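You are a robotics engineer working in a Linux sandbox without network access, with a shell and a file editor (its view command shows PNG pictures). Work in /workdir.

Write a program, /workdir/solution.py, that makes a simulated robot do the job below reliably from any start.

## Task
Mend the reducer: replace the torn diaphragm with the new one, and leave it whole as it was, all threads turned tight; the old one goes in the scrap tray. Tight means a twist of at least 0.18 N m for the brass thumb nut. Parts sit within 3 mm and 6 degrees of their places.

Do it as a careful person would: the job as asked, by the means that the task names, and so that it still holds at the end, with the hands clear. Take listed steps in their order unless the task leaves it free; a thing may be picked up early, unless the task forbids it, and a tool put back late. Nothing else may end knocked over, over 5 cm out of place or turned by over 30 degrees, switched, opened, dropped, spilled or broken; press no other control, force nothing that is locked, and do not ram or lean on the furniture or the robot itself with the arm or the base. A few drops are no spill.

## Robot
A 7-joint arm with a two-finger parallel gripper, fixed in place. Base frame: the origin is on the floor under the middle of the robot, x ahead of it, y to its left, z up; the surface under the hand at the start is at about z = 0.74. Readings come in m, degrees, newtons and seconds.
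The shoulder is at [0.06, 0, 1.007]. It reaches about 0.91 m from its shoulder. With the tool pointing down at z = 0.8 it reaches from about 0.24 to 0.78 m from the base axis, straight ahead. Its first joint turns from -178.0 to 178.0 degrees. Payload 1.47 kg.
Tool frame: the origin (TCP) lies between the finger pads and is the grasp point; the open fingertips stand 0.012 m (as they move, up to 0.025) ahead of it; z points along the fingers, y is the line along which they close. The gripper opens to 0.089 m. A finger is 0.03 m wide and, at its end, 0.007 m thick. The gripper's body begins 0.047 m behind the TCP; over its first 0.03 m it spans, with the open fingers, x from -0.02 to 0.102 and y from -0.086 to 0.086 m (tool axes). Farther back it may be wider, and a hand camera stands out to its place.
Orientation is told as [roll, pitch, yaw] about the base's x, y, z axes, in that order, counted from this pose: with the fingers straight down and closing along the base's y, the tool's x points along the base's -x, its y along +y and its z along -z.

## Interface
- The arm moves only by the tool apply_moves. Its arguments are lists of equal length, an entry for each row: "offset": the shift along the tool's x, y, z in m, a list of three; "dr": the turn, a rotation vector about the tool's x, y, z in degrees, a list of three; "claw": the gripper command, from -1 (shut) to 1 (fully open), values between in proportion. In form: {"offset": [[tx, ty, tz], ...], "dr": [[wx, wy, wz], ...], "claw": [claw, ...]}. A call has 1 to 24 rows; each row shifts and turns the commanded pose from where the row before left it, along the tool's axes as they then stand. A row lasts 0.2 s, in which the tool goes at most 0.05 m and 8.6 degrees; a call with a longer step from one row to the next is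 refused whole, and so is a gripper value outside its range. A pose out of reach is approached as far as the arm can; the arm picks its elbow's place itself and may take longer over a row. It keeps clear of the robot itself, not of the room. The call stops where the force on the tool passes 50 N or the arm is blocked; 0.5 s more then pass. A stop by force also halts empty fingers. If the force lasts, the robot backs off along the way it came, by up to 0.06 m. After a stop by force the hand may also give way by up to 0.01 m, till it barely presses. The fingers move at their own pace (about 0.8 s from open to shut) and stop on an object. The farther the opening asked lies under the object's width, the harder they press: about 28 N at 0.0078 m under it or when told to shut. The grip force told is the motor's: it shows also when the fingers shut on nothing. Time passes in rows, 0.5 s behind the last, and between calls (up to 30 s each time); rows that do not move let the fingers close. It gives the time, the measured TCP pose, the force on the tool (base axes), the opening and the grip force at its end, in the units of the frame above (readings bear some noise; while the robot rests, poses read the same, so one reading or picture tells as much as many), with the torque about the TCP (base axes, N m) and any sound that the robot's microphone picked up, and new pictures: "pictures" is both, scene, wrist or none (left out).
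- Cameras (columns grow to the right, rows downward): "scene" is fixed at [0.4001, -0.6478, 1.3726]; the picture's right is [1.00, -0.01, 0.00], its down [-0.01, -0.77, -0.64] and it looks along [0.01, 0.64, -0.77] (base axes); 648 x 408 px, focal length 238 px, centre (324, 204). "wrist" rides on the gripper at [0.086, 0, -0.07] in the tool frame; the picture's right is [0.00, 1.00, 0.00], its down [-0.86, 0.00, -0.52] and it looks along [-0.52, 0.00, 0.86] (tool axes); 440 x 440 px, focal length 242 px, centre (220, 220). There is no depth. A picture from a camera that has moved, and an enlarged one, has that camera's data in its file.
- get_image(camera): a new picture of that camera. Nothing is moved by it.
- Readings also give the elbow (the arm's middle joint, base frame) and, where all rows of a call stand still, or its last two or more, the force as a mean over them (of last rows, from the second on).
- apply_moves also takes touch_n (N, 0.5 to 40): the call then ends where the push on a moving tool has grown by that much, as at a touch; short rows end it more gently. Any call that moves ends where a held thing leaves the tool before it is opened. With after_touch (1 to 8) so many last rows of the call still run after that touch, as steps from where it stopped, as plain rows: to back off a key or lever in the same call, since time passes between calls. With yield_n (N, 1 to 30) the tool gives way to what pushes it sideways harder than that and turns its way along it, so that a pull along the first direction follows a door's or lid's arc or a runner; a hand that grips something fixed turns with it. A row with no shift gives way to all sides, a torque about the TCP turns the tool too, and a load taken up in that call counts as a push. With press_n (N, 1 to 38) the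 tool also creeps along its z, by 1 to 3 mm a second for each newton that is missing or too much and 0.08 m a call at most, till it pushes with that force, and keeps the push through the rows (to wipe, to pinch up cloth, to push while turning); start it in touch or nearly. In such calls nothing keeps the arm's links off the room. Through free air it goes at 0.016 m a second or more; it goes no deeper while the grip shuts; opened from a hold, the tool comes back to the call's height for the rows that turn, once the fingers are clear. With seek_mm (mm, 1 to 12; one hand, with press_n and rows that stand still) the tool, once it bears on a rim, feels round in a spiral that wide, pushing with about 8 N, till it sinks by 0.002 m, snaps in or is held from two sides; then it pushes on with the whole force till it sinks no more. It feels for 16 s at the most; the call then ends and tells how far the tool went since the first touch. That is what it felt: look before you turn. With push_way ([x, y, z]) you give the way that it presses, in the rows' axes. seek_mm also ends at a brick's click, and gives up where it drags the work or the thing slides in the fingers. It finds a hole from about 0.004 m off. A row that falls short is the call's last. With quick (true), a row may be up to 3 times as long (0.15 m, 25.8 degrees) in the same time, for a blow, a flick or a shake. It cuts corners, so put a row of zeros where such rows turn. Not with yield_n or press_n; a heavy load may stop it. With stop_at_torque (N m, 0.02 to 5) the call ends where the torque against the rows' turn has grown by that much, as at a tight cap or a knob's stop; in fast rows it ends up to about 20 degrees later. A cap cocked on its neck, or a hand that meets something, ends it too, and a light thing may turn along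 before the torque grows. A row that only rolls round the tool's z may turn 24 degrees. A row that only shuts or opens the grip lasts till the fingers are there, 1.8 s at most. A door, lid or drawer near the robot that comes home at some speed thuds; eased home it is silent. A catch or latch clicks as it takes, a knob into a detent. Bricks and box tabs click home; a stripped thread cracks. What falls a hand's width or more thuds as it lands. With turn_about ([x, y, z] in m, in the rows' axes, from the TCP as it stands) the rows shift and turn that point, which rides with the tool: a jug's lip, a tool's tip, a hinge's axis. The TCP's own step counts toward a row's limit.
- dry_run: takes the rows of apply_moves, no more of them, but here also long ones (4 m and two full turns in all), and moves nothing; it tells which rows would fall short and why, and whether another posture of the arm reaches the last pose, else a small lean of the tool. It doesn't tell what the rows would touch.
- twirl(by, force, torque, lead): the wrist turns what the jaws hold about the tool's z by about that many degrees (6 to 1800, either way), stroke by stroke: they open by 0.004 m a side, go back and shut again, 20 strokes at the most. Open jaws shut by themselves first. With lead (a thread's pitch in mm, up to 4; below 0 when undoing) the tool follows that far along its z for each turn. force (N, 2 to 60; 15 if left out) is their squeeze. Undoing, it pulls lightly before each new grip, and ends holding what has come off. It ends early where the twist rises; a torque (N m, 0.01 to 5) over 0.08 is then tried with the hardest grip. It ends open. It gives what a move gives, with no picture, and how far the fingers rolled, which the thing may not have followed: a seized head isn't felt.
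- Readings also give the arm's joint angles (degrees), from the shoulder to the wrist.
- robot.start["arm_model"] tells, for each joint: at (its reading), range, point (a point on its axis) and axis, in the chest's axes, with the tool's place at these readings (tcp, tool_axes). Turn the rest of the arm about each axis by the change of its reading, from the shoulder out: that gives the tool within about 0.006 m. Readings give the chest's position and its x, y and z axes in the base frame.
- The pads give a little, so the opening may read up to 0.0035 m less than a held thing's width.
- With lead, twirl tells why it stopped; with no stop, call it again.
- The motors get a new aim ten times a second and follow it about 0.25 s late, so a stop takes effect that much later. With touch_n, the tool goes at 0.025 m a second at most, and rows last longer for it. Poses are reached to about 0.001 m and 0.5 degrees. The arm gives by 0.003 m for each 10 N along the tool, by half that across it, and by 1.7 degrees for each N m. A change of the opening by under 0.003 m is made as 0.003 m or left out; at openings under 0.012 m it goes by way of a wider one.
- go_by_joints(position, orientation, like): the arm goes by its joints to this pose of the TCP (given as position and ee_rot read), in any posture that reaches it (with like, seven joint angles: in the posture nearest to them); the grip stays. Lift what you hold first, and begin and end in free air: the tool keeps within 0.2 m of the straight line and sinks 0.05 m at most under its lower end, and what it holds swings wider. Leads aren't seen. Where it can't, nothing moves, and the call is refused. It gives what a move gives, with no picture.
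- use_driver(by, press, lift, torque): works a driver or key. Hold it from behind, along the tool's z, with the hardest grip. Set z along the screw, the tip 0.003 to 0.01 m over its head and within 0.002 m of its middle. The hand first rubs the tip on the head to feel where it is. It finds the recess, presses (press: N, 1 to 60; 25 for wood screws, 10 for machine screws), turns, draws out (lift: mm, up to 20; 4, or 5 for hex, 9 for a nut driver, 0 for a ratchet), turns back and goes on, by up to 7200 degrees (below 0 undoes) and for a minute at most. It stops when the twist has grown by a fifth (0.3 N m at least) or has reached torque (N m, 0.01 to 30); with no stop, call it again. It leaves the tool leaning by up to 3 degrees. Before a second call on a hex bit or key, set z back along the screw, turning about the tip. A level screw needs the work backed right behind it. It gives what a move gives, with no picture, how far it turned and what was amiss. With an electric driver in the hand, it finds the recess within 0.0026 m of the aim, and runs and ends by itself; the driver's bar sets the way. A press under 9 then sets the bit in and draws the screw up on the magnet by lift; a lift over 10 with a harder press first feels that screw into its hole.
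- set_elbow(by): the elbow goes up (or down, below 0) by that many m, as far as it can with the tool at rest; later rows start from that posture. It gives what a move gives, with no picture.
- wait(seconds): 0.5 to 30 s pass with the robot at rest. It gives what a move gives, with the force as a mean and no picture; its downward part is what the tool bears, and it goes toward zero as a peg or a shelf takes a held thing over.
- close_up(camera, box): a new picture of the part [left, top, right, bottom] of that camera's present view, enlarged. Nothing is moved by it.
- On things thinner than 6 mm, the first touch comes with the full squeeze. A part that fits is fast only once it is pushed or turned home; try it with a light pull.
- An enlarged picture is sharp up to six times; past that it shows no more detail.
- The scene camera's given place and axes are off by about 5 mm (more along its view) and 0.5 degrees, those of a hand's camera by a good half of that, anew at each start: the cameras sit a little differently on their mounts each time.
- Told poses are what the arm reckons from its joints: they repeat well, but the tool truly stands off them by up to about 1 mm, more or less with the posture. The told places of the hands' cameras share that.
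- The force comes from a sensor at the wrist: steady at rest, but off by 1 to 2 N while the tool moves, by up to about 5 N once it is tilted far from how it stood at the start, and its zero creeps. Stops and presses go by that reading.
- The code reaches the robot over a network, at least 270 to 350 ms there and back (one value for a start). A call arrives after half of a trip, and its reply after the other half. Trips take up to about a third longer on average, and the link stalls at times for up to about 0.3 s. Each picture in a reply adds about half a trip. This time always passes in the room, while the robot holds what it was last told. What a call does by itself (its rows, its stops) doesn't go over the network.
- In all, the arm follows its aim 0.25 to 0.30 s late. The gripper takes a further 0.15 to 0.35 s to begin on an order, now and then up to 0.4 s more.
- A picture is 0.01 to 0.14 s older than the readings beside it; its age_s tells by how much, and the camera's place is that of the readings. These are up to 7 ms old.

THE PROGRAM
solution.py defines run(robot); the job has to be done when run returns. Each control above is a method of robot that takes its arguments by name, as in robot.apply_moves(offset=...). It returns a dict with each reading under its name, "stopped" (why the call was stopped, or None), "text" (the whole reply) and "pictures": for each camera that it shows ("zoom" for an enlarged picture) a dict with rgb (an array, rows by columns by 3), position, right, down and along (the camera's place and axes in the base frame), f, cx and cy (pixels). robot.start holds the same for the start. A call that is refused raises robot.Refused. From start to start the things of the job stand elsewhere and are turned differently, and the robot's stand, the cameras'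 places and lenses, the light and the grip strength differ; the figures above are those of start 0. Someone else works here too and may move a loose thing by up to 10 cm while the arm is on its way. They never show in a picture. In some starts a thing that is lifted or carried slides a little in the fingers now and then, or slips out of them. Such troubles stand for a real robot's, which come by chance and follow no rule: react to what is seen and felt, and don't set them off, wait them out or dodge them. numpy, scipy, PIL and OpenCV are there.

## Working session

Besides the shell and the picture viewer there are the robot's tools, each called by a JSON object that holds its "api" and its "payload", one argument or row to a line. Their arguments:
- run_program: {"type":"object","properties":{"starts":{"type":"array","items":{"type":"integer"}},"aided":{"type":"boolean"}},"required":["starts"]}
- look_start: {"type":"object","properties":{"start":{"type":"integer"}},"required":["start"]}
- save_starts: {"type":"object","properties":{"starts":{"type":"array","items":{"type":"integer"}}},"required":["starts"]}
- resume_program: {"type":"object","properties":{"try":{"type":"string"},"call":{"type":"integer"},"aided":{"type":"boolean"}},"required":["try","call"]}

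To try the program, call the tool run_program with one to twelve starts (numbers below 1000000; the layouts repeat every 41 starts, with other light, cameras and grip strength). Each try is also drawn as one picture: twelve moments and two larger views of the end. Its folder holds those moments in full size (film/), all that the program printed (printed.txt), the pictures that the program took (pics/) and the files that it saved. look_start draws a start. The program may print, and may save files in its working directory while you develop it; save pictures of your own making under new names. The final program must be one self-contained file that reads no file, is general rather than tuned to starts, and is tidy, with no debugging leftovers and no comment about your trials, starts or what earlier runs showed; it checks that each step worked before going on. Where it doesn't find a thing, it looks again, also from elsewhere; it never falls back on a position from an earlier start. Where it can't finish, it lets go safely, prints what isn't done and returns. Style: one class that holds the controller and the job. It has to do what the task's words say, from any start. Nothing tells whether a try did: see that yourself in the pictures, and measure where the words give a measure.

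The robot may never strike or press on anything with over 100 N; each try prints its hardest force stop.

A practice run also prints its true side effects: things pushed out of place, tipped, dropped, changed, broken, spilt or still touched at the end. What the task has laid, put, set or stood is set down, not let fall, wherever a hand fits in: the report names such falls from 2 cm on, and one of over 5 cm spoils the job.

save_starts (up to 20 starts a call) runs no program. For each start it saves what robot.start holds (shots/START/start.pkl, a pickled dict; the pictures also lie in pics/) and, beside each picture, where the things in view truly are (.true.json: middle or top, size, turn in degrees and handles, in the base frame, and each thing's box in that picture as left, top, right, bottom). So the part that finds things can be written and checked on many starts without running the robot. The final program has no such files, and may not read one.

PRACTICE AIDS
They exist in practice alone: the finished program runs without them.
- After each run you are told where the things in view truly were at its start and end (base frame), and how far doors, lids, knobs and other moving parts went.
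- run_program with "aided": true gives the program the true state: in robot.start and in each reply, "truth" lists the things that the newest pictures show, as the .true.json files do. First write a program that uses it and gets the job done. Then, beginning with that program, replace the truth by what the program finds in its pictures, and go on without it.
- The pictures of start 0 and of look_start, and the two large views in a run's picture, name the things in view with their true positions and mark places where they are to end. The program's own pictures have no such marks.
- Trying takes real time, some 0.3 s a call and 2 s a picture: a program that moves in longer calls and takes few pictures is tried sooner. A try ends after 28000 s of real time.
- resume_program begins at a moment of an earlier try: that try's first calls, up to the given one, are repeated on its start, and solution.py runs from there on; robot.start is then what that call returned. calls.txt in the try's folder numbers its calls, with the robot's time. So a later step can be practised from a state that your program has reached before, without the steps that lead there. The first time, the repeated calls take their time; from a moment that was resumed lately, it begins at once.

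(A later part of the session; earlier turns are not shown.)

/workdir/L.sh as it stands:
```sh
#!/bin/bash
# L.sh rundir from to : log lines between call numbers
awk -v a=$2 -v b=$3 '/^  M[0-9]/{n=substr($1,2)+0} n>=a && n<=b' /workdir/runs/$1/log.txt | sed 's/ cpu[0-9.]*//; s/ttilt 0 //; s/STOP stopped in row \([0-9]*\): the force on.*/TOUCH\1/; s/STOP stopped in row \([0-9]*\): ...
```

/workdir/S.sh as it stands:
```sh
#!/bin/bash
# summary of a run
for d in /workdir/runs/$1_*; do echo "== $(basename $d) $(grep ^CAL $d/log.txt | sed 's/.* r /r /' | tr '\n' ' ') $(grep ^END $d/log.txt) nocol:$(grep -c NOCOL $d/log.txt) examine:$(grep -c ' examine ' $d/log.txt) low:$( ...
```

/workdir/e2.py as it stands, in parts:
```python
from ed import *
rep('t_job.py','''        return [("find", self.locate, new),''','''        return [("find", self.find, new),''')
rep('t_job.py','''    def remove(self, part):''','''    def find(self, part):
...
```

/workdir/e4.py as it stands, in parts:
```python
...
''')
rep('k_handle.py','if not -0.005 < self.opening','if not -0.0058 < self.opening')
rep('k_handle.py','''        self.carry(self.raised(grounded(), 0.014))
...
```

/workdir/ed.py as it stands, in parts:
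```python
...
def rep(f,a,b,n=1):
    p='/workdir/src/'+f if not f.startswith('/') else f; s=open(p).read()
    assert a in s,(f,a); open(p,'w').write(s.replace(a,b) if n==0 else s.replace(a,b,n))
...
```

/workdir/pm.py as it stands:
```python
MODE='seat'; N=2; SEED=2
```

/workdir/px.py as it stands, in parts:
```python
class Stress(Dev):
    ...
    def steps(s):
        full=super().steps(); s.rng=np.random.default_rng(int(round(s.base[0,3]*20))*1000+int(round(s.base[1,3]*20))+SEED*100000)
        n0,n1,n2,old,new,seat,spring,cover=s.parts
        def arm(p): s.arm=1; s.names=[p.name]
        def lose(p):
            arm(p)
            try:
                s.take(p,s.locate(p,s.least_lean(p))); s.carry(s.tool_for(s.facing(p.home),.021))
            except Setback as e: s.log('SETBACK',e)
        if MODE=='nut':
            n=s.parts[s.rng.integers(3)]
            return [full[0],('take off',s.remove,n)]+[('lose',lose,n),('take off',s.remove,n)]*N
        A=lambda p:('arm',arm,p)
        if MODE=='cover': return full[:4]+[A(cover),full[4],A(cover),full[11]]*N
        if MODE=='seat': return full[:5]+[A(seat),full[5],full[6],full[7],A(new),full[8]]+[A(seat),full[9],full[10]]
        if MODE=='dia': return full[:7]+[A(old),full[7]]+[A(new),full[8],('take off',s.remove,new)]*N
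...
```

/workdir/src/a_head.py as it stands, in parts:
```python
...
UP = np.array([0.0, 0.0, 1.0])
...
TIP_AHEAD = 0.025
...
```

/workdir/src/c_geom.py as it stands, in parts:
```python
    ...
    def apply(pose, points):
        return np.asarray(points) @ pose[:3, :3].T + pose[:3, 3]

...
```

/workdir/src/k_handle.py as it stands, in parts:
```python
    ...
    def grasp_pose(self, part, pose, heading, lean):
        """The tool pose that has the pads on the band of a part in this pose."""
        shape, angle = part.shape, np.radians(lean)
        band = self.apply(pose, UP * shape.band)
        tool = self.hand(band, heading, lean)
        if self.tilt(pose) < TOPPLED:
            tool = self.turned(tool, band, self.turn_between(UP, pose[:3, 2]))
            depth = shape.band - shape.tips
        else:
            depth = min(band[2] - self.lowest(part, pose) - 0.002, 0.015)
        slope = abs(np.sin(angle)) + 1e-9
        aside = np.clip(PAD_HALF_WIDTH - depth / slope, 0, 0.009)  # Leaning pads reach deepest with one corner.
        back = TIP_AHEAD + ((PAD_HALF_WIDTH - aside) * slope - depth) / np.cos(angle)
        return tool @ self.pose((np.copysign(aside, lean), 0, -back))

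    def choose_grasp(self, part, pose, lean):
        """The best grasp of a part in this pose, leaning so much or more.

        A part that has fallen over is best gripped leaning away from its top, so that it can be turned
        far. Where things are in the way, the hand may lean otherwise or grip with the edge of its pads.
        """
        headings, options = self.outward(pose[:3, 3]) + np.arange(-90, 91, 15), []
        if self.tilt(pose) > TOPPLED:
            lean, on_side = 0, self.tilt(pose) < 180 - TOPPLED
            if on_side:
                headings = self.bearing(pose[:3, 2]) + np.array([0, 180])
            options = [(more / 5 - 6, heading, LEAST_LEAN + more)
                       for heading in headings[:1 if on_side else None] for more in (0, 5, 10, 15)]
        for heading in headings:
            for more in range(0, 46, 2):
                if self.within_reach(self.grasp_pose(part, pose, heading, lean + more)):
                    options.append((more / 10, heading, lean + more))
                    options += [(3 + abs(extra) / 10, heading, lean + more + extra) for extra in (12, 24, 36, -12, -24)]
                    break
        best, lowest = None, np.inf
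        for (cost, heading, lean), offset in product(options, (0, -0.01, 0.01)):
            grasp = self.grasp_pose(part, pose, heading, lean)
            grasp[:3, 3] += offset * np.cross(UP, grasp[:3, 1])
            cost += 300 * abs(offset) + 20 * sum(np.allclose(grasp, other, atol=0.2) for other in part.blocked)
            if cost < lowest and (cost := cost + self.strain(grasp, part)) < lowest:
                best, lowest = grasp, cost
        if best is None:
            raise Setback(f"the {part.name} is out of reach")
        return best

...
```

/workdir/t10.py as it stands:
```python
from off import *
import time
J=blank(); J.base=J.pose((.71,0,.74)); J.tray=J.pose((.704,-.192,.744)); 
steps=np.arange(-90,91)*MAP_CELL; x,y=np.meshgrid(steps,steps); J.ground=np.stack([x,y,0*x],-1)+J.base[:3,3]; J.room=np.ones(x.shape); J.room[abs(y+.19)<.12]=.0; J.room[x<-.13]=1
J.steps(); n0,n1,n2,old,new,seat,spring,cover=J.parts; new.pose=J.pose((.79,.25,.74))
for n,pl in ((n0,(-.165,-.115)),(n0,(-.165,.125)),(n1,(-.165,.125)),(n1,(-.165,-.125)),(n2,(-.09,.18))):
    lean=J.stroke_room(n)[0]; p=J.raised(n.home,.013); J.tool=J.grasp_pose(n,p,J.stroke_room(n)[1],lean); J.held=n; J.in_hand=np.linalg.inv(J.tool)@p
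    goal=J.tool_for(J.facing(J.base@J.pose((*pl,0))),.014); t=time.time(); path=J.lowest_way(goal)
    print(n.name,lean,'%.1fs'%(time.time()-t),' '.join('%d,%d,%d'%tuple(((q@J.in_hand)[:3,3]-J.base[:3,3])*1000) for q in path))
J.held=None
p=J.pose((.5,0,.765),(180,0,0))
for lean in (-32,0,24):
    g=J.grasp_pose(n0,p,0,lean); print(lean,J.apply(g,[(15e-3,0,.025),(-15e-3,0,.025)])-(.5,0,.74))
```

```bash
cd /workdir && ./S.sh 026 | sed 's/ w 0.*//'; ./L.sh 026_start8 345 385 170 | grep -v "travel<"
```

```text
== 026_start1 r 0.658  END t 1274.2 nocol:8 examine:16 low:
SLIP c332 spring seat at [-185.9, 36.0, 34.4]  ttilt 0 z[0.74, 0.755]
DROP held
SLIP c405 new diaphragm at [2.9, 24.7, 81.5]  yaw 0.6 ttilt 10 z[0.79, 0.839]
SLIP c454 spring seat at [-118.4, 0.5, 26.9]  ttilt 0 z[0.74, 0.755]
== 026_start2 r 0.601  END t 1142.1 nocol:7 examine:16 low:
SLIP c292 spring seat at [-120.2, 48.3, 33.6]  ttilt 0 z[0.74, 0.755]
DROP held
SLIP c365 new diaphragm at [59.7, 102.9, 59.0]  yaw -0.5 ttilt 30 z[0.737, 0.821]
SLIP c409 spring seat at [-119.2, 20.5, 36.6]  ttilt 0 z[0.74, 0.755]
== 026_start4 r 0.600  END t 1561.0 nocol:4 examine:23 low:F146 
SLIP c293 spring seat at [-119.6, -20.4, 53.1]  ttilt 0 z[0.74, 0.755]
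SLIP c410 new diaphragm at [83.4, 204.6, 28.3]  yaw 0.7 ttilt 0 z[0.74, 0.762]
SLIP c454 spring seat at [-118.0, -0.3, 53.3]  ttilt 12 z[0.739, 0.763]
SETBACK the arm was stopped on its way call 562
== 026_start5 r 0.618  END t 1104.6 nocol:0 examine:4 low:
SLIP c289 spring seat at [-96.9, 0.3, 55.2]  ttilt 0 z[0.74, 0.755]
DROP held
SLIP c361 new diaphragm at [23.6, 177.2, 29.8]  yaw -1.5 ttilt 0 z[0.74, 0.762]
SLIP c407 spring seat at [-127.5, 35.9, 35.0]  ttilt 0 z[0.74, 0.755]
== 026_start6 r 0.620  END t 1145.2 nocol:0 examine:6 low:
SLIP c296 spring seat at [6.7, 24.5, 89.2]  ttilt 0 z[0.801, 0.816]
SLIP c372 new diaphragm at [87.1, 221.4, 30.6]  yaw -0.5 ttilt 0 z[0.74, 0.762]
SLIP c389 new diaphragm at [86.5, 224.2, 30.7]  yaw -0.6 ttilt 0 z[0.74, 0.762]
SLIP c406 new diaphragm at [87.0, 222.8, 29.9]  yaw -0.3 ttilt 0 z[0.74, 0.762]
SLIP c450 spring seat at [-38.1, 162.5, 30.2]  ttilt 0 z[0.74, 0.755]
== 026_start8 r 0.674  END t 932.0 nocol:0 examine:6 low:
SLIP c337 spring seat at [-97.1, -25.6, 55.2]  ttilt 0 z[0.74, 0.755]
SETBACK the fingers missed the spring seat call 354
SETBACK the fingers missed the spring seat call 369
SETBACK the fingers missed the spring seat call 384
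SETBACK the fingers missed the spring seat call 399
SETBACK the fingers missed the spring seat call 415
F58 resolve seat with spring sh .85 p[174.5,-561.9,740.5] tilt 1.7 ERR [-.4,-.4,1.0] z[.74,.755]
F59 resolve seat with spring sh .83 p[174.5,-561.9,740.5] tilt 1.7 ERR [-.4,-.4,1.0] z[.74,.755]
F60 settle seat with spring sh .66 p[174.5,-561.3,740.8] tilt .0 ERR [-.8,-.3,1.3] z[.74,.755]
M352 t809 reach_down<pick p[.1716,-.5462,.7703] r[.2,11.9,101.7] F[.6,-1.3,.7] Mz-.01 w.0459 g0 j[4,-5,4]  
M353 t811 grip<pick p[.1721,-.547,.773] r[.3,12.1,101.7] F[.9,-.6,4.5] Mz-.01 w.0275 g29 j[4,-5,4]  
M354 t812 grip<pick p[.1719,-.5464,.7707] r[-.1,11.9,101.7] F[.7,-1.0,.8] Mz-.01 w.0456 g0 j[4,-5,3]  
SETBACK the fingers missed the spring seat call 354
F61 examine seat with spring sh .91 p[174.4,-563.5,738.7] tilt 1.4 ERR [-.8,-.5,-.8] z[.74,.755]
F62 resolve seat with spring sh .83 p[174.3,-564.3,740.2] tilt 1.7 ERR [-.1,-.7,.7] z[.74,.755]
F63 resolve seat with spring sh .83 p[174.3,-564.3,740.2] tilt 1.7 ERR [-.1,-.7,.7] z[.74,.755]
F64 settle seat with spring sh .63 p[174.3,-563.5,740.3] tilt .0 ERR [-.6,-.6,.8] z[.74,.755]
M367 t837 reach_down<pick p[.1675,-.551,.7716] r[.2,24.0,116.4] F[.3,-1.2,.9] Mz.02 w.0459 g0 j[13,15,-32]  
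M368 t838 grip<pick p[.1673,-.5513,.773] r[.2,24.2,116.4] F[.5,-.9,3.8] Mz.01 w.0275 g28 j[13,15,-32]  
M369 t840 grip<pick p[.167,-.5504,.7711] r[.2,24.1,116.4] F[.9,-1.4,1.1] Mz-.01 w.0462 g0 j[13,15,-32]  
SETBACK the fingers missed the spring seat call 369
F65 examine seat with spring sh .93 p[175.5,-565.6,738.5] tilt 1.6 ERR [-.7,-.5,-1.0] z[.74,.755]
F66 resolve seat with spring sh .87 p[175.4,-566.6,740.4] tilt 1.8 ERR [.3,-.8,.9] z[.74,.755]
F67 resolve seat with spring sh .87 p[175.4,-566.6,740.4] tilt 1.8 ERR [.3,-.8,.9] z[.74,.755]
F68 settle seat with spring sh .65 p[175.1,-565.9,739.9] tilt .0 ERR [-.3,-.8,.4] z[.74,.755]
M382 t866 reach_down<pick p[.1686,-.5527,.7699] r[.0,12.3,116.3] F[.6,-1.0,.8] Mz.00 w.0459 g0 j[8,-1,-15]  
M383 t868 grip<pick p[.1685,-.5533,.7729] r[.0,12.5,116.3] F[.6,-.8,5.1] Mz.02 w.0272 g28 j[8,-1,-16]  
M384 t870 grip<pick p[.1683,-.553,.7729] r[.0,12.5,116.3] F[.6,-1.2,1.0] Mz.00 w.0462 g0 j[8,-1,-16]  
SETBACK the fingers missed the spring seat call 384
```

```bash
cd /workdir && ./L.sh 026_start6 362 425 190 | grep -v "travel<\|lose_load\|^F"; ./L.sh 026_start4 555 566 170
```

```text
M368 t802 reach_down<pick p[.6963,-.3631,.7703] r[-.2,9.8,150.3] F[.0,.6,-.4] Mz.00 w.0232 g0 j[-10,11,-5]  
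M369 t803 grip<pick p[.6964,-.3632,.7706] r[-.2,9.8,150.3] F[.1,.5,-.3] Mz.00 w.0136 g7 j[-10,11,-5]  
M370 t806 carry<insert p[.6826,-.3689,.8014] r[-.2,10.2,151.8] F[.0,.5,.1] Mz.00 w.0113 g0 j[-10,11,-8] STOP stopped in row 4: the held thing left the tool; the commande 
SLIP c372 new diaphragm at [87.1,221.4,30.6] ERR [-4.3,-6.8,29.8] yaw -.5 z[.74,.762] w .0113
SETBACK the new diaphragm slipped out of the fingers call 374
M385 t837 reach_down<pick p[.6902,-.3634,.7702] r[.3,8.1,149.8] F[.2,.3,-.1] Mz.00 w.0232 g0 j[-9,10,-4]  
M386 t839 grip<pick p[.6903,-.3635,.7706] r[.3,8.1,149.9] F[.2,.2,-.1] Mz.02 w.0128 g6 j[-9,10,-4]  
M387 t842 carry<carry p[.6846,-.3665,.8014] r[.3,8.2,150.3] F[-.2,.3,-.1] Mz.00 w.0113 g0 j[-10,9,-5] STOP stopped in row 3: the held thing left the tool; the commande 
SLIP c389 new diaphragm at [86.5,224.2,30.7] ERR [-4.6,-4.3,30.0] yaw -.6 z[.74,.762] w .0113
SETBACK the new diaphragm slipped out of the fingers call 391
M402 t872 reach_down<pick p[.69,-.3643,.7706] r[-.4,7.9,149.9] F[-.1,.3,.0] Mz.00 w.0232 g0 j[-8,9,-4]  
M403 t874 grip<pick p[.69,-.3643,.7709] r[-.4,8.0,150.0] F[-.1,.2,.0] Mz.02 w.0133 g7 j[-8,9,-4]  
M404 t877 carry<carry p[.6833,-.3678,.8009] r[-.2,7.8,150.5] F[.1,.4,.0] Mz-.01 w.0157 g2 j[-9,9,-5] STOP stopped in row 3: the held thing left the tool; the commande 
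SLIP c406 new diaphragm at [87.0,222.8,29.9] ERR [-6.0,-6.7,29.0] yaw -.3 z[.74,.762] w .0116
SETBACK the new diaphragm slipped out of the fingers call 408
M419 t908 reach_down<pick p[.6924,-.3653,.771] r[-.2,8.0,149.8] F[-.1,.4,-.1] Mz.00 w.0229 g0 j[-8,9,-3]  
M420 t910 grip<pick p[.6922,-.3644,.7711] r[-.2,8.0,149.8] F[-.3,.2,.1] Mz.00 w.0128 g5 j[-8,9,-3]  
M421 t924 carry<carry p[.4664,-.4662,.8527] r[.2,8.0,170.1] F[.0,.2,-.7] Mz.00 w.0119 g4 j[-5,10,-47]  
M422 t925 carry<carry p[.4647,-.4661,.8551] r[.2,8.0,170.1] F[-.3,.4,-1.0] Mz.00 w.0119 g4 j[-5,10,-47]  
M424 t927 insert<refit p[.4658,-.4659,.8538] r[-.2,7.4,170.0] F[-.1,.3,-.6] Mz-.01 w.0119 g3 j[-5,10,-46]  
M425 t928 insert<refit p[.4648,-.4654,.8486] r[-.2,7.4,170.1] F[.1,.8,-.8] Mz.00 w.0119 g4 j[-5,10,-47]  
M556 t1277 travel<examine p[.5256,.1412,.8951] r[-.1,20.0,-179.2] F[.1,-.4,-.4] Mz.07 w.0889 g0 j[-14,-14,29]  
F151 resolve spring sh .49 p[559.8,7.6,752.8] tilt 70.5 ERR [.5,-.2,-.2] ttilt 69 z[.737,.779]
F152 resolve spring sh .45 p[559.4,7.7,753.1] tilt 72.9 ERR [.4,-.4,-.5] ttilt 69 z[.737,.779]
M558 t1283 travel<approach p[.5565,.0068,.8957] r[.0,36.1,-168.1] F[.4,-.2,-.6] Mz.06 w.0367 g0 j[-62,53,-59]  
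M559 t1287 travel<approach p[.5572,.0065,.8215] r[.1,36.0,-168.0] F[.3,-.1,-.3] Mz.06 w.0367 g0 j[-60,109,-102]  
M560 t1290 reach_down<pick p[.5559,.0078,.7724] r[.1,36.0,-168.0] F[.4,-.7,-.4] Mz.11 w.0367 g0 j[-56,122,-109]  
M561 t1292 grip<pick p[.5557,.0078,.7725] r[.1,36.0,-168.0] F[.1,-.5,-.5] Mz.09 w.0273 g28 j[-56,121,-109]  
M562 t1294 carry<carry p[.5552,.0072,.7764] r[.3,35.8,-168.0] F[1.0,-.5,-1.6] Mz.10 w.0273 g28 j[-56,120,-108] TOUCH1
SETBACK the arm was stopped on its way call 562
M563 t1298 travel<choose_place p[.5557,.0065,.8988] r[.0,36.1,-168.2] F[.5,-.3,-.8] Mz.04 w.0269 g28 j[-58,46,-53]  
M564 t1300 travel<choose_place p[.5235,-.1626,.9541] r[.2,10.1,160.7] F[.6,.2,-.9] Mz.03 w.0269 g28 j[-36,-2,1]  
M566 t1304 travel<choose_place p[.3244,-.089,.9538] r[-.1,9.8,161.2] F[.7,-.4,-.9] Mz.03 w.0269 g28 j[-21,-21,18]  
```

```bash
cd /workdir && cat > e5.py <<'EOF'
from ed import *
rep('k_handle.py','''            cost += 300 * abs(offset) + 20 * sum(np.allclose(grasp, other, atol=0.2) for other in part.blocked)
''','''            beyond_tips = self.apply(np.linalg.inv(grasp) @ pose, UP * part.shape.band)[2] - TIP_AHEAD
            cost += 300 * abs(offset) + 20000 * max(0.0, beyond_tips - 0.0005)
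            cost += 20 * sum(np.allclose(grasp, other, atol=0.2) for other in part.blocked)
''')
rep('k_handle.py','0, 0.009)  # Leaning','0, 0.01)  # Leaning')
rep('t_job.py','tries=6','tries=8')
s=open('ps.py').read()
s=s.replace("        if MODE=='cover': return full[:4]+[A(cover),full[4],A(cover),full[11]]*N\n","        if MODE=='cover': return full[:4]+[A(cover),full[4],full[5],full[6],A(old)]+full[7:11]+[A(cover),full[11],A(cover),full[4],A(cover),full[11]]\n")
open('ps.py','w').write(s)
EOF
python3 e5.py; python3 t10.py | tail -6;  echo "MODE='cover'; N=2; SEED=3" > pm.py; cat ps.py pm.py > px.py; ./mk.sh px.py
```

```text
-32 [[ 0.0072 -0.      0.002 ]
 [-0.0182 -0.      0.0179]]
0 [[ 0.015 -0.     0.002]
 [-0.015 -0.     0.002]]
24 [[ 0.0173 -0.      0.0142]
 [-0.0101 -0.      0.002 ]]
1709 solution.py
```

{"api": "run_program", "payload": {
  "starts": [8,9,12,13],
  "aided": true
}}

```text
start 8: the program ran to its end; ended at 2701 s after 1170 calls; force stops 0; side effects: none; picture: runs/027_start8/film.png
truly, at the start (base frame, m): diaphragm middle [0.373, -0.556, 0.751], turned 112.0 degrees; reducer cover middle [0.2, -0.673, 0.827], turned -180.0 degrees; brass thumb nut middle [0.2, -0.72, 0.817], turned -180.0 degrees; brass thumb nut middle [0.252, -0.63, 0.817], turned -180.0 degrees; brass thumb nut middle [0.148, -0.63, 0.817], turned -180.0 degrees; torn diaphragm middle [0.2, -0.673, 0.809], turned -180.0 degrees; scrap top [0.0, -0.705, 0.744], turned 170.0 degrees
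truly, at the end (base frame, m): diaphragm middle [0.189, -0.653, 0.809], turned 60.0 degrees; spring seat middle [0.2, -0.659, 0.809], turned 178.0 degrees; reducer spring middle [0.2, -0.659, 0.825], turned 178.0 degrees; reducer cover middle [0.127, -0.422, 0.762], turned 175.0 degrees; brass thumb nut middle [0.045, -0.529, 0.752], turned 27.0 degrees; torn diaphragm middle [-0.006, -0.692, 0.755], turned 61.0 degrees; scrap top [-0.003, -0.706, 0.744], turned 171.0 degrees; scrap tray middle [-0.003, -0.706, 0.757], turned 171.0 degrees; reducer leaflet middle [0.146, -0.961, 0.873], turned 179.0 degrees
Trying again: the cover slipped out of the fingers.
Trying again: the torn diaphragm slipped out of the fingers.
Trying again: the cover slipped out of the fingers.
Trying again: the cover slipped out of the fingers.
Trying again: the cover slipped out of the fingers.
Trying again: the fingers missed the cover.
Trying again: the cover was not found.
Trying again: the fingers missed the cover.
Trying again: the cover was not found.
Trying again: the fingers missed the cover.
Trying again: the fingers missed the cover.
Stopped: the fingers missed the cover. Not done: fit the cover.

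start 9: the program ran to its end; ended at 1584 s after 702 calls; force stops 0; side effects: none; picture: runs/027_start9/film.png
truly, at the start (base frame, m): diaphragm middle [0.637, 0.327, 0.751], turned -1.0 degrees; reducer cover middle [0.673, 0.15, 0.827], turned -90.0 degrees; brass thumb nut middle [0.72, 0.15, 0.817], turned -90.0 degrees; brass thumb nut middle [0.63, 0.202, 0.817], turned -90.0 degrees; brass thumb nut middle [0.63, 0.098, 0.817], turned -90.0 degrees; torn diaphragm middle [0.673, 0.15, 0.809], turned -90.0 degrees; scrap top [0.74, -0.065, 0.744], turned -100.0 degrees; nozzle set box middle [0.415, -0.49, 0.757], turned 3.0 degrees
truly, at the end (base frame, m): 
truly, parts that move: brown carton front top flap turns from 90 (shut) to 0 (open) degrees: 0 at the start, 0 to 0 on the way, 0 at the end; brown carton left top flap turns from 90 (shut) to 0 (open) degrees: 0 at the start, 0 to 0 on the way, 0 at the end
Trying again: the right thumb nut slipped out of the fingers.
Trying again: the cover slipped out of the fingers.
Trying again: the torn diaphragm slipped out of the fingers.
Trying again: the cover slipped out of the fingers.
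Trying again: the cover slipped out of the fingers.
Trying again: the cover slipped out of the fingers.
The diaphragm is replaced and the reducer is whole and tight.

start 12: the program ran to its end; ended at 1712 s after 733 calls; force stops 0; side effects: none; picture: runs/027_start12/film.png
truly, at the start (base frame, m): diaphragm middle [0.515, 0.164, 0.751], turned 14.0 degrees; reducer cover middle [0.673, 0.05, 0.827], turned -90.0 degrees; brass thumb nut middle [0.72, 0.05, 0.817], turned -90.0 degrees; brass thumb nut middle [0.63, 0.102, 0.817], turned -90.0 degrees; brass thumb nut middle [0.63, -0.002, 0.817], turned -90.0 degrees; torn diaphragm middle [0.673, 0.05, 0.809], turned -90.0 degrees; scrap top [0.68, -0.151, 0.744], turned -77.0 degrees
truly, at the end (base frame, m): diaphragm middle [0.653, 0.061, 0.809], turned 30.0 degrees; reducer cover middle [0.673, 0.049, 0.828], turned -90.0 degrees; brass thumb nut middle [0.525, -0.111, 0.752], turned 122.0 degrees; brass thumb nut middle [0.615, 0.243, 0.752], turned 148.0 degrees; brass thumb nut middle [0.4, 0.108, 0.752], turned 155.0 degrees; torn diaphragm middle [0.687, -0.163, 0.755], turned -92.0 degrees; scrap top [0.68, -0.153, 0.744], turned -78.0 degrees; scrap tray middle [0.68, -0.153, 0.757], turned -78.0 degrees; reducer leaflet middle [0.957, 0.152, 0.873], turned -90.0 degrees
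truly, parts that move: brown carton front top flap turns from 90 (shut) to 0 (open) degrees: 0 at the start, 0 to 0 on the way, 0 at the end; brown carton left top flap turns from 90 (shut) to 0 (open) degrees: 0 at the start, 0 to 0 on the way, 0 at the end
Trying again: the cover slipped out of the fingers.
Trying again: the torn diaphragm slipped out of the fingers.
Trying again: the new diaphragm slipped out of the fingers.
Trying again: the new diaphragm slipped out of the fingers.
Trying again: the new diaphragm slipped out of the fingers.
Trying again: the cover slipped out of the fingers.
Trying again: the cover slipped out of the fingers.
Trying again: the cover slipped out of the fingers.
The diaphragm is replaced and the reducer is whole and tight.

start 13: the program ran to its end; ended at 1522 s after 668 calls; force stops 0; side effects: none; picture: runs/027_start13/film.png
truly, at the start (base frame, m): diaphragm middle [0.679, -0.321, 0.751], turned -53.0 degrees; reducer cover middle [0.476, -0.476, 0.827], turned -135.0 degrees; brass thumb nut middle [0.509, -0.509, 0.817], turned -135.0 degrees; brass thumb nut middle [0.482, -0.409, 0.817], turned -135.0 degrees; brass thumb nut middle [0.409, -0.482, 0.817], turned -135.0 degrees; torn diaphragm middle [0.476, -0.476, 0.809], turned -135.0 degrees; scrap top [0.362, -0.664, 0.744], turned -125.0 degrees; scrap tray middle [0.362, -0.664, 0.757], turned -125.0 degrees
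truly, at the end (base frame, m): diaphragm middle [0.47, -0.455, 0.809], turned -15.0 degrees; reducer cover middle [0.476, -0.475, 0.828], turned -135.0 degrees; brass thumb nut middle [0.277, -0.401, 0.752], turned 72.0 degrees; brass thumb nut middle [0.474, -0.257, 0.752], turned 135.0 degrees; brass thumb nut middle [0.267, -0.472, 0.752], turned 69.0 degrees; torn diaphragm middle [0.361, -0.684, 0.755], turned -148.0 degrees; scrap top [0.362, -0.664, 0.744], turned -125.0 degrees; scrap tray middle [0.362, -0.664, 0.757], turned -125.0 degrees; reducer leaflet middle [0.715, -0.715, 0.873], turned -123.0 degrees
Trying again: the cover slipped out of the fingers.
Trying again: the torn diaphragm slipped out of the fingers.
Trying again: the cover slipped out of the fingers.
Trying again: the cover slipped out of the fingers.
Trying again: the cover slipped out of the fingers.
The diaphragm is replaced and the reducer is whole and tight.
```

```bash
cd /workdir && ls && wc -l src/* && cat mk.sh && ls runs | tail -20
```

```text
L.sh
S.sh
base.py
dev.py
e1.py
e2.py
e3.py
e4.py
e5.py
e6.py
e7.py
e8.py
e9.py
ed.py
m.py
mk.sh
mont.py
off.py
p1.py
p2.py
p3.py
pd.py
pics
pm.py
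ps.py
px.py
runs
shots
solution.py
src
src_v1
src_v2
start0
t1.py
t10.py
t10b.py
t2.py
t3.py
t4.py
t5.py
t6.py
t7.py
t8.py
t9.pkl
t9.py
t9b.py
t_cal.py
t_coarse.py
t_col.py
t_map.py
tab.py
tr.py
v.py
x1.py
x2.py
x3.py
  144 src/a_head.py
   19 src/b_init.py
   74 src/c_geom.py
  215 src/d_motion.py
  287 src/e_vision.py
  169 src/g_find.py
  185 src/i_parts.py
  241 src/k_handle.py
  135 src/n_nuts.py
  136 src/t_job.py
    4 src/z_main.py
 1609 total
#!/bin/bash
cd /workdir
if [ "$1" = final ]; then cat src/[a-z]_*.py > solution.py; else cat src/[a-y]_*.py dev.py $1 > solution.py; fi
python3 -c "import ast;ast.parse(open('solution.py').read())" && wc -l solution.py
023_start21
023_start23
024_start20
024_start24
024_start25
024_start26
025_start26
025_start27
025_start28
025_start29
026_start1
026_start2
026_start4
026_start5
026_start6
026_start8
027_start12
027_start13
027_start8
027_start9
```

```bash
cd /workdir && cat src/a_head.py src/b_init.py src/c_geom.py src/d_motion.py
```

```text
"""Replace the torn diaphragm of a gas reducer.

The reducer is a stack on three studs: diaphragm, spring seat, spring, cover and three thumb
nuts. The stack is taken apart onto the bench, the old diaphragm is laid in the scrap tray, and
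the stack is built up again on the new one. Every part is located by fitting its outline to
pictures of the wrist camera: before it is gripped, in the hand, and after it is put in place.

Poses are 4 x 4 matrices in the base frame. A part's origin is the middle of its underside.
Lengths are in metres, angles in degrees.
"""
from contextlib import suppress
from itertools import combinations, product
from types import SimpleNamespace as Record

import cv2
import numpy as np
from scipy.ndimage import grey_closing
from scipy.optimize import least_squares
from scipy.spatial.distance import cdist
from scipy.spatial.transform import Rotation

UP = np.array([0.0, 0.0, 1.0])
NOMINAL_BENCH = 0.74
USUAL_BRIGHTNESS = 148

# The gripper and the arm.
FULL_OPENING = 0.0887
TIP_AHEAD = 0.025
PAD_HALF_WIDTH = 0.015
FINGER_PLAY = 0.009
SOFT_GRIP = 0.0115  # The opening that holds the new diaphragm by its pin without squashing it.
WRIST_BEHIND = 0.247
WRIST_ASIDE = 0.076
WRIST_REACH = (0.19, 0.635)
MOST_TURN = 135
LEAST_LEAN, MOST_LEAN = -32, 57
SIDE_GIVE = 0.0002
CLEARANCE = 0.01
PALM = list(product(np.linspace(-0.02, 0.102, 9), np.linspace(-0.086, 0.086, 11), [-0.047]))
WRIST = [*product([-0.058], (-0.03, 0, 0.03), np.linspace(-0.085, -0.19, 6)),
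         *product([-0.11], (-0.05, 0, 0.05), (-0.22, -0.25))]

# The reducer. Heights are counted from the bench.
STUD_CIRCLE = 0.06
STUDS = [(STUD_CIRCLE * np.cos(a), STUD_CIRCLE * np.sin(a)) for a in np.radians([0, 120, 240])]
FLANGE_HEIGHT = 0.058
STUD_HEIGHT = 0.072
COVER_HEIGHT = 0.060
NUT_HEIGHT = 0.065
REDUCER_HEIGHT = 0.115
PITCH = 0.001
SNUG_TORQUE = 0.12
TIGHT_TORQUE = 0.2
AIMED_TORQUE = 0.25
PLATE_SIDE = 0.17
TRAY_SIDE = 0.165
TRAY_FLOOR = 0.004
TRAY_HEIGHT = 0.035
MAP_CELL = 0.005

# The parts. Solids are upright cylinders (x, y, radius, bottom, top) whose edges show in pictures;
# bulk is more of them that only hide things and take up room. Bores are the rims of holes (x, y,
# radius, height). With blot, brass counts as one solid patch and only silhouettes are fitted. The
# fingers squeeze a band of the given width round the height "band", their tips reaching down to
# "tips". A part looks the same when turned by its period (0: round). It counts as found when the
# share "sure" of its outline lies on edges in two pictures.
SHAPES = {
    "nut": Record(
        solids=[(0, 0, 0.0127, 0.012, 0.025), (0, 0, 0.0105, 0.0, 0.003), (0, 0, 0.0068, 0.003, 0.012)],
        bulk=[],
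        bores=[(0, 0, 0.0031, 0.025)],
        radius=0.013, height=0.025, width=0.026, band=0.0185, tips=0.008,
        period=0, blot=False, topples=True, sure=0.62),
    "cover": Record(
        solids=[(0, 0, 0.046, 0.0, 0.005), (0, 0, 0.024, 0.005, 0.043)]
        + [(x, y, 0.0115, 0.0, 0.005) for x, y in STUDS],
        bulk=[(0, 0, 0.008, 0.043, 0.055)],
        bores=[(x, y, 0.0036, 0.005) for x, y in STUDS],
        radius=0.072, height=0.055, width=0.048, band=0.03, tips=0.017,
        period=120, blot=False, topples=False, sure=0.45),
    "spring": Record(
        solids=[(0, 0, 0.0138, 0.001, 0.029)],
        bulk=[],
        bores=[],
        radius=0.014, height=0.03, width=0.028, band=0.018, tips=0.007,
        period=0, blot=True, topples=True, sure=0.33),
    "seat": Record(
        solids=[(0, 0, 0.0185, 0.0, 0.009)],
        bulk=[(0, 0, 0.0105, 0.009, 0.015)],
        bores=[(0, 0, 0.0074, 0.015)],
        radius=0.0185, height=0.015, width=0.037, band=0.005, tips=0.0018,
        period=0, blot=False, topples=True, sure=0.55),
    "seat with spring": Record(
        solids=[(0, 0, 0.0185, 0.0, 0.009), (0, 0, 0.0138, 0.01, 0.038)],
        bulk=[],
        bores=[],
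        radius=0.0185, height=0.039, width=0.037, band=0.005, tips=0.0018,
        period=0, blot=True, topples=False, sure=0.6),
    "diaphragm": Record(
        solids=[(0, 0, 0.046, 0.0, 0.002), (0, 0, 0.019, 0.002, 0.003), (0, 0, 0.007, 0.003, 0.0215)]
        + [(x, y, 0.0115, 0.0, 0.002) for x, y in STUDS],
        bulk=[],
        bores=[(x, y, 0.0036, 0.002) for x, y in STUDS],
        radius=0.072, height=0.022, width=0.014, band=0.013, tips=0.0045,
        period=120, blot=False, topples=False, sure=0.42),
}
TOPPLED = 45  # A part that is tilted more than this has fallen over.

# The room that the reducer's body (plate, flange, posts, studs, fittings) and the tray take up.
SQUARE = [point for step in np.linspace(-0.5, 0.5, 21) for side in (-0.5, 0.5)
          for point in ((step, side), (side, step))]
BODY = Record(
    solids=[(0, 0, PLATE_SIDE / 2, 0.0, 0.01), (0, 0, 0.048, 0.0, FLANGE_HEIGHT)]
    + [(x, y, radius, 0.0, top) for x, y in STUDS for radius, top in ((0.012, FLANGE_HEIGHT), (0.003, STUD_HEIGHT))]
    + [(-out * x, -out * y, 0.016, 0.0, 0.045) for x, y in STUDS for out in (0.9, 1.2)],
    bulk=[(x * (PLATE_SIDE - 0.03), y * (PLATE_SIDE - 0.03), 0.015, 0.0, 0.01) for x, y in SQUARE])
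TRAY = Record(
    solids=[(0, 0, TRAY_SIDE / 2, -TRAY_FLOOR, 0.0)],
    bulk=[(x * TRAY_SIDE, y * TRAY_SIDE, 0.005, 0.0, TRAY_HEIGHT - TRAY_FLOOR) for x, y in SQUARE])

# How far a fitted pose may stray from its guess: three shifts and three turns.
STANDING = (0.003, 0.003, 0.002, 0.01, 0.01, 4)
LOOSE = (0.003, 0.003, 0.003, 4, 4, 4)
TUMBLED = (0.005, 0.005, 0.008, 12, 12, 12)
PINCHED = (0.0015, 0.001, 0.0005, 0.5, 3, 3)

# The share of a fitted outline that must lie on edges for a single picture to be trusted.
LEAST_SHARE = 0.38

# Shifts to try in turn where a part does not go onto its pin.
FEELERS = [0.0009 * np.array([x, y, 0]) for x, y in
           ((0, 0), (1, 0), (-1, 0), (0, 1), (0, -1), (2, 0), (-2, 0), (1, 1.5), (-1, -1.5), (-1, 1.5), (1, -1.5))]


class Trouble(Exception):
    """A step of the job could not be done."""


class Setback(Trouble):
    """A step went wrong in a way that another attempt may mend."""


class ReducerJob:
    """The controller and the job."""

    def __init__(self, robot):
        self.robot = robot
        self.claw = 1.0
        self.tool = self.joints = self.opening = self.force = self.moment = None
        self.note(robot.start)
        self.shoulder = np.add(robot.start["chest position"], robot.start["arm_model"]["point"][1])

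        picture = robot.start["pictures"]["wrist"]
        camera = self.pose(picture["position"])
        camera[:3, :3] = np.transpose([picture["right"], picture["down"], picture["along"]])
        self.camera_in_tool = np.linalg.inv(self.tool) @ camera
        self.mount = np.zeros(7)
        self.white_balance = np.ones(3, np.float32)

        self.bench = NOMINAL_BENCH
        self.base = self.tray = self.ground = self.bare = self.room = None
        self.parts = []
        self.scrap = self.held = self.in_hand = None

    # ---------------------------------------------------------------- geometry

    @staticmethod
    def altered(record, **changes):
        return Record(**{**vars(record), **changes})

    @staticmethod
    def pose(position=(0, 0, 0), turn=(0, 0, 0)):
        """The pose with this position and rotation vector."""
        result = np.eye(4)
        result[:3, :3] = Rotation.from_rotvec(turn, degrees=True).as_matrix()
        result[:3, 3] = position
        return result

    @staticmethod
    def apply(pose, points):
        return np.asarray(points) @ pose[:3, :3].T + pose[:3, 3]

    @staticmethod
    def bearing(vector):
        return float(np.degrees(np.arctan2(vector[1], vector[0])))

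    @staticmethod
    def wrap(angle, period=360.0):
        return (angle + period / 2) % period - period / 2

    @staticmethod
    def tilt(pose):
        return float(np.degrees(np.arccos(np.clip(pose[2, 2], -1, 1))))

    @staticmethod
    def turn_between(a, b):
        """The rotation vector that turns one direction into another."""
        axis = np.cross(a, b)
        return axis / (np.linalg.norm(axis) + 1e-12) * np.degrees(np.arctan2(np.linalg.norm(axis), np.dot(a, b)))

    @staticmethod
    def gap(a, b):
        """The level distance between two points."""
        return float(np.hypot(a[0] - b[0], a[1] - b[1]))

    @staticmethod
    def gaps(points, point):
        return np.linalg.norm(points[..., :2] - point[:2], axis=-1)

    @staticmethod
    def circle(count):
        angles = np.linspace(0, 2 * np.pi, count, endpoint=False)
        return np.column_stack([np.cos(angles), np.sin(angles), np.zeros(count)])

    def raised(self, pose, height):
        return self.pose(UP * height) @ pose

    def turned(self, pose, centre, turn):
        """The pose turned about a point by this rotation vector."""
        return self.pose(centre, turn) @ self.pose(-centre) @ pose

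    def upright(self, pose, turn=0.0):
        """The pose without its tilt, turned about the vertical."""
        return self.pose(pose[:3, 3], UP * (self.bearing(pose[:3, 0]) + turn))

    def slid(self, pose, eye, rise):
        """The pose raised along its line of sight."""
        ray = eye - pose[:3, 3]
        return self.pose(ray * rise / ray[2]) @ pose

    def cylinders(self, shape, pose):
        """Upright cylinders (x, y, radius, bottom, top) that enclose a shape in this pose."""
        x, y, radius, bottom, top = np.transpose(shape.solids + shape.bulk)
        x, y, z = self.apply(pose, np.column_stack([x, y, (bottom + top) / 2])).T
        half, slant = (top - bottom) / 2, np.hypot(*pose[:2, 2])
        rise = half * abs(pose[2, 2]) + radius * slant
        return np.column_stack([x, y, np.hypot(radius, half * slant), z - rise, z + rise])

    # ---------------------------------------------------------------- the arm

    def outward(self, point):
        return self.bearing(np.asarray(point) - self.shoulder)

    def hand(self, position, heading, lean=0.0):
        """A tool pose: the camera's side towards heading, the fingers leaning that way from straight down."""
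        return self.pose(position, UP * heading) @ self.pose(turn=(0, -lean, 0)) @ np.diag([1.0, -1.0, -1.0, 1.0])

    def heading(self, tool):
        """The tool's heading, taken within half a turn of the outward direction."""
        outward = self.outward(tool[:3, 3])
        return outward + self.wrap(self.bearing(tool[:3, 1]) + 90 - outward)

    @staticmethod
    def lean(tool):
        return float(np.degrees(np.arcsin(tool[2, 0])))

    def reaches(self, tool):
        x, y, z = self.apply(np.linalg.inv(tool), self.shoulder)
        return WRIST_REACH[0] <= np.hypot(np.hypot(x, y) - WRIST_ASIDE, z + WRIST_BEHIND) <= WRIST_REACH[1]

    def note(self, reply):
        """Take over the readings of a reply."""
        self.tool = self.pose(reply["position"])
        self.tool[:3, :3] = Rotation.from_euler("xyz", reply["ee_rot"], degrees=True).as_matrix() * (-1, 1, -1)
        self.opening = reply["width"]
        self.force = np.array(reply.get("mean force") or reply["ft_force"])
        self.moment = np.array(reply["moment"])
        self.joints = reply["joint angles"]

    def follow(self, path, **options):
        """Move through these poses, one for each row. Tells whether the end was reached without a stop."""
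        steps = [np.linalg.inv(a) @ b for a, b in zip([self.tool] + path, path)]
        for first in range(0, len(steps), 24):
            rows = steps[first:first + 24]
            reply = self.robot.apply_moves(
                offset=[row[:3, 3].round(6).tolist() for row in rows],
                dr=[Rotation.from_matrix(row[:3, :3]).as_rotvec(degrees=True).round(4).tolist() for row in rows],
                claw=[self.claw] * len(rows), **options)
            self.note(reply)
            self.check_load(reply["stopped"])
            if reply["stopped"]:
                return False
        return True

    def check_load(self, stopped):
        """Raise a Setback if the held part has left the fingers or is caught on something."""
        if self.held and ("left the tool" in (stopped or "") or self.opening < self.held.shape.width - 0.006):
            self.lose_load()
        if self.held and np.linalg.norm(self.force) > 25:
            name = self.held.name
            self.release()
            raise Setback(f"the {name} is caught")

    def lose_load(self):
        """Give the held part up for lost. Whatever the fingers have shut on instead is set down."""
        part, self.held = self.held, None
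        part.pose, part.astray = self.tool @ self.in_hand, True
        self.note(self.robot.wait(seconds=2))
        if self.opening > part.grip_opening + 0.003:
            self.move(self.raised(self.tool, self.bench - self.tool[2, 3]), 0.002, touch_n=3)
        self.set_opening(self.opening + FINGER_PLAY)
        raise Setback(f"the {part.name} slipped out of the fingers")

    def line(self, start, goal, step, turn=8.0):
        """The poses on the straight way from start to goal; the wrist never rolls through its limit."""
        first, last = self.heading(start), self.heading(goal)
        unturned = [self.pose(turn=-UP * angle)[:3, :3] @ end[:3, :3] for angle, end in ((first, start), (last, goal))]
        tip = Rotation.from_matrix(unturned[1] @ unturned[0].T).as_rotvec(degrees=True)
        shift = goal[:3, 3] - start[:3, 3]
        swing = np.hypot(abs(last - first) + abs(tip[2]), np.hypot(tip[0], tip[1]))
        count = int(max(np.linalg.norm(shift) / step, swing / turn)) + 1
        path = []
        for share in np.arange(1, count + 1) / count:
            pose = self.pose(start[:3, 3] + share * shift, UP * (first + share * (last - first)))
            pose[:3, :3] = pose[:3, :3] @ self.pose(turn=share * tip)[:3, :3] @ unturned[0]
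            path.append(pose)
        return path

    def move(self, goal, step=0.02, rest=False, **options):
        """Go straight to goal; with rest, stand there for a steady reading of the force.

        The arm makes no turn finer than half a degree, so such a turn is left out.
        """
        turn = Rotation.from_matrix(self.tool[:3, :3] @ goal[:3, :3].T).as_rotvec(degrees=True)
        if np.linalg.norm(turn) < 0.45:
            goal = self.turned(goal, self.apply(goal, UP * TIP_AHEAD), turn)
        return self.follow(self.line(self.tool, goal, step) + [goal] * 3 * rest, **options)

    def take_posture(self, tool):
        """Go to a pose in free air with the elbow up, or in the present posture if there is no way to that."""
        angles = Rotation.from_matrix(tool[:3, :3] * (-1, 1, -1)).as_euler("xyz", degrees=True)
        try:
            self.note(self.robot.go_by_joints(position=tool[:3, 3].tolist(), orientation=angles.tolist(),
                                              like=[self.outward(tool[:3, 3]), 0, 0, 90, 0, 80, 0]))
        except self.robot.Refused:
            self.move(tool)

    def overhead(self, tool):
        """The pose, raised till fingers and load pass over the reducer."""
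        lowest = self.apply(tool, [(x, 0, TIP_AHEAD) for x in (-PAD_HALF_WIDTH, PAD_HALF_WIDTH)])[:, 2].min()
        if self.held:
            rim = self.circle(8) * self.held.shape.radius
            lowest = min(lowest, self.apply(tool @ self.in_hand, rim)[:, 2].min())
        return self.raised(tool, max(0.0, self.bench + REDUCER_HEIGHT + 0.012 - lowest))

    def travel(self, goal, opening=None):
        """Go up, across and down to goal; once they are up, empty fingers take this opening."""
        top, across = self.overhead(self.tool), self.overhead(goal)
        free = top[2, 3] < self.tool[2, 3] + 0.003 or self.move(top, 0.015)
        if opening is not None:
            self.claw = self.claw_for(opening)
        if free and not self.held and abs(self.joints[2]) > 35:
            self.move(self.raised(top, 0.04))
            self.take_posture(self.tool)
        free = free and self.move(across, 0.025 if self.held else 0.035)
        if not (free and (across[2, 3] == goal[2, 3] or self.move(goal, 0.01, touch_n=6))):
            raise Setback("the arm was stopped on its way")

    @staticmethod
    def claw_for(opening):
        return float(np.clip(2 * opening / FULL_OPENING - 1, -1, 1))

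    def set_opening(self, opening):
        self.claw = self.claw_for(opening)
        self.follow([self.tool])

    def feel(self):
        """The steady force on the tool."""
        self.follow([self.tool] * 2)
        return self.force

    def vantage(self, point, distance, heading=None, lean=20.0):
        """A tool pose from which the wrist camera sees point, clear of the fingers and their load."""
        aside = np.radians(5 if self.held else 23)
        ahead = self.camera_in_tool[:3, 3] + distance * np.array([-np.sin(aside), 0, np.cos(aside)])
        heading = self.outward(point) if heading is None else heading
        tools = [self.overhead(self.hand(point, heading, lean + more) @ self.pose(-ahead))
                 for more in sorted(range(-24, 46, 3), key=abs)]
        return next(filter(self.reaches, tools), tools[0])

    # ---------------------------------------------------------------- room for the hand

    @staticmethod
    def finger_boxes(opening):
        """Boxes in the tool frame, as pairs of corners, that enclose the fingers."""
        inner = opening / 2 + 0.0004
        tip = np.interp(opening, [0.03, 0.045, 0.06, FULL_OPENING], [0.025, 0.024, 0.0215, 0.0125])
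        sections = ((0.016, inner + 0.008, tip - 0.06, tip + 0.001), (0.016, inner + 0.014, tip - 0.06, tip - 0.015),
                    (0.016, inner + 0.024, tip - 0.075, tip - 0.042), (0.02, 0.09, -0.1, tip - 0.064))
        return [((-x, side * inner, back), (x, side * outer, front))
                for x, outer, back, front in sections for side in (-1, 1)]

    def intrusions(self, tool, part, margin, loaded=True):
        """How deep points of the hand round a part, and of its load, reach into things grown sideways by margin."""
        boxes = self.finger_boxes(part.shape.width)
        if not loaded:
            boxes += self.finger_boxes(part.shape.width + FINGER_PLAY)
        points = [(x, y, b[2]) for a, b in boxes
                  for x in np.linspace(a[0], b[0], 5) for y in np.linspace(a[1], b[1], 3)]
        probes = np.insert(self.apply(tool, points + PALM + WRIST), 2, 0.0, axis=1)
        if loaded:
            probes = np.vstack([probes, self.cylinders(part.shape, tool @ self.in_hand)[:, :4]])
        things = [(BODY, self.base), (TRAY, self.tray)]
        things += [(other.shape, other.pose) for other in self.parts if other is not part]
        things = np.vstack([self.cylinders(shape, pose) for shape, pose in things if pose is not None])
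        near = cdist(probes[:, :2], things[:, :2]) < probes[:, 2:3] + things[:, 2] + margin
        return np.where(near, things[:, 4], self.bench).max(axis=1) - probes[:, 3]

    def within_reach(self, tool):
        """Whether the arm can come down to this pose from above."""
        turn = abs(self.heading(tool) - self.outward(tool[:3, 3]))
        return (turn <= MOST_TURN and self.lean(tool) < MOST_LEAN + 1
                and self.reaches(tool) and self.reaches(self.raised(self.overhead(tool), 0.01)))

    def strain(self, tool, part):
        """How ill a tool pose at a part suits, for things in the way and for the turn of the wrist."""
        if not self.within_reach(tool):
            return np.inf
        turn = abs(self.heading(tool) - self.outward(tool[:3, 3]))
        return np.maximum(self.intrusions(tool, part, 0.002, loaded=False) - 0.001, 0).sum() / 0.002 + turn / 90

    def hover(self, tool):
        """The pose at the height where hand and load just pass over what is under them."""
        load = self.cylinders(self.held.shape, tool @ self.in_hand)
        cells = np.clip((load[:, :2] - self.ground[0, 0, :2]) / MAP_CELL + 0.5, 0, len(self.room) - 1).astype(int)
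        cluttered = np.any(self.room[cells[:, 1], cells[:, 0]] < load[:, 2] + CLEARANCE)
        over_clutter = self.bench + 0.02 * cluttered - load[:, 3].min()
        return self.raised(tool, max(self.intrusions(tool, self.held, CLEARANCE).max(), over_clutter) + CLEARANCE)

    def chain(self, stops, step, turn):
        return [tool for a, b in zip(stops, stops[1:]) for tool in self.line(a, b, step, turn)]

    def lowest_way(self, goal):
        """The path to goal, straight or round the reducer, on which the held part would fall least far."""
        def exposure(stops):
            tools = [self.hover(tool) for tool in self.chain(stops, 0.01, 180)]
            return sum(((tool @ self.in_hand)[2, 3] - self.bench) ** 3 + (not self.reaches(tool)) for tool in tools)

        level = self.raised(goal, self.tool[2, 3] - goal[2, 3])
        straight = self.line(self.tool, level, 0.01)
        halfway = straight[len(straight) // 2]
        detours = [[self.tool, self.pose((point - halfway[:3, 3]) * (1, 1, 0)) @ halfway, level]
                   for point in self.apply(self.base, 0.12 * self.circle(24))]
        stops = min([[self.tool, level]] + detours, key=lambda stops: exposure(stops) * (1 + 0.15 * len(stops)))
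        tools = np.array([self.hover(tool) for tool in [self.tool] + self.chain(stops, 0.005, 2.6)])
        tools[:, 2, 3] = grey_closing(tools[:, 2, 3], 13, mode="nearest")
        path = self.chain([self.tool, *tools], 0.0051, 2.7)
        return path[2:-1:3] + path[-1:]

    def carry(self, goal):
        if not (self.follow(self.lowest_way(goal), touch_n=8) and self.move(goal, 0.005, touch_n=6)):
            raise Setback("the arm was stopped on its way")
```

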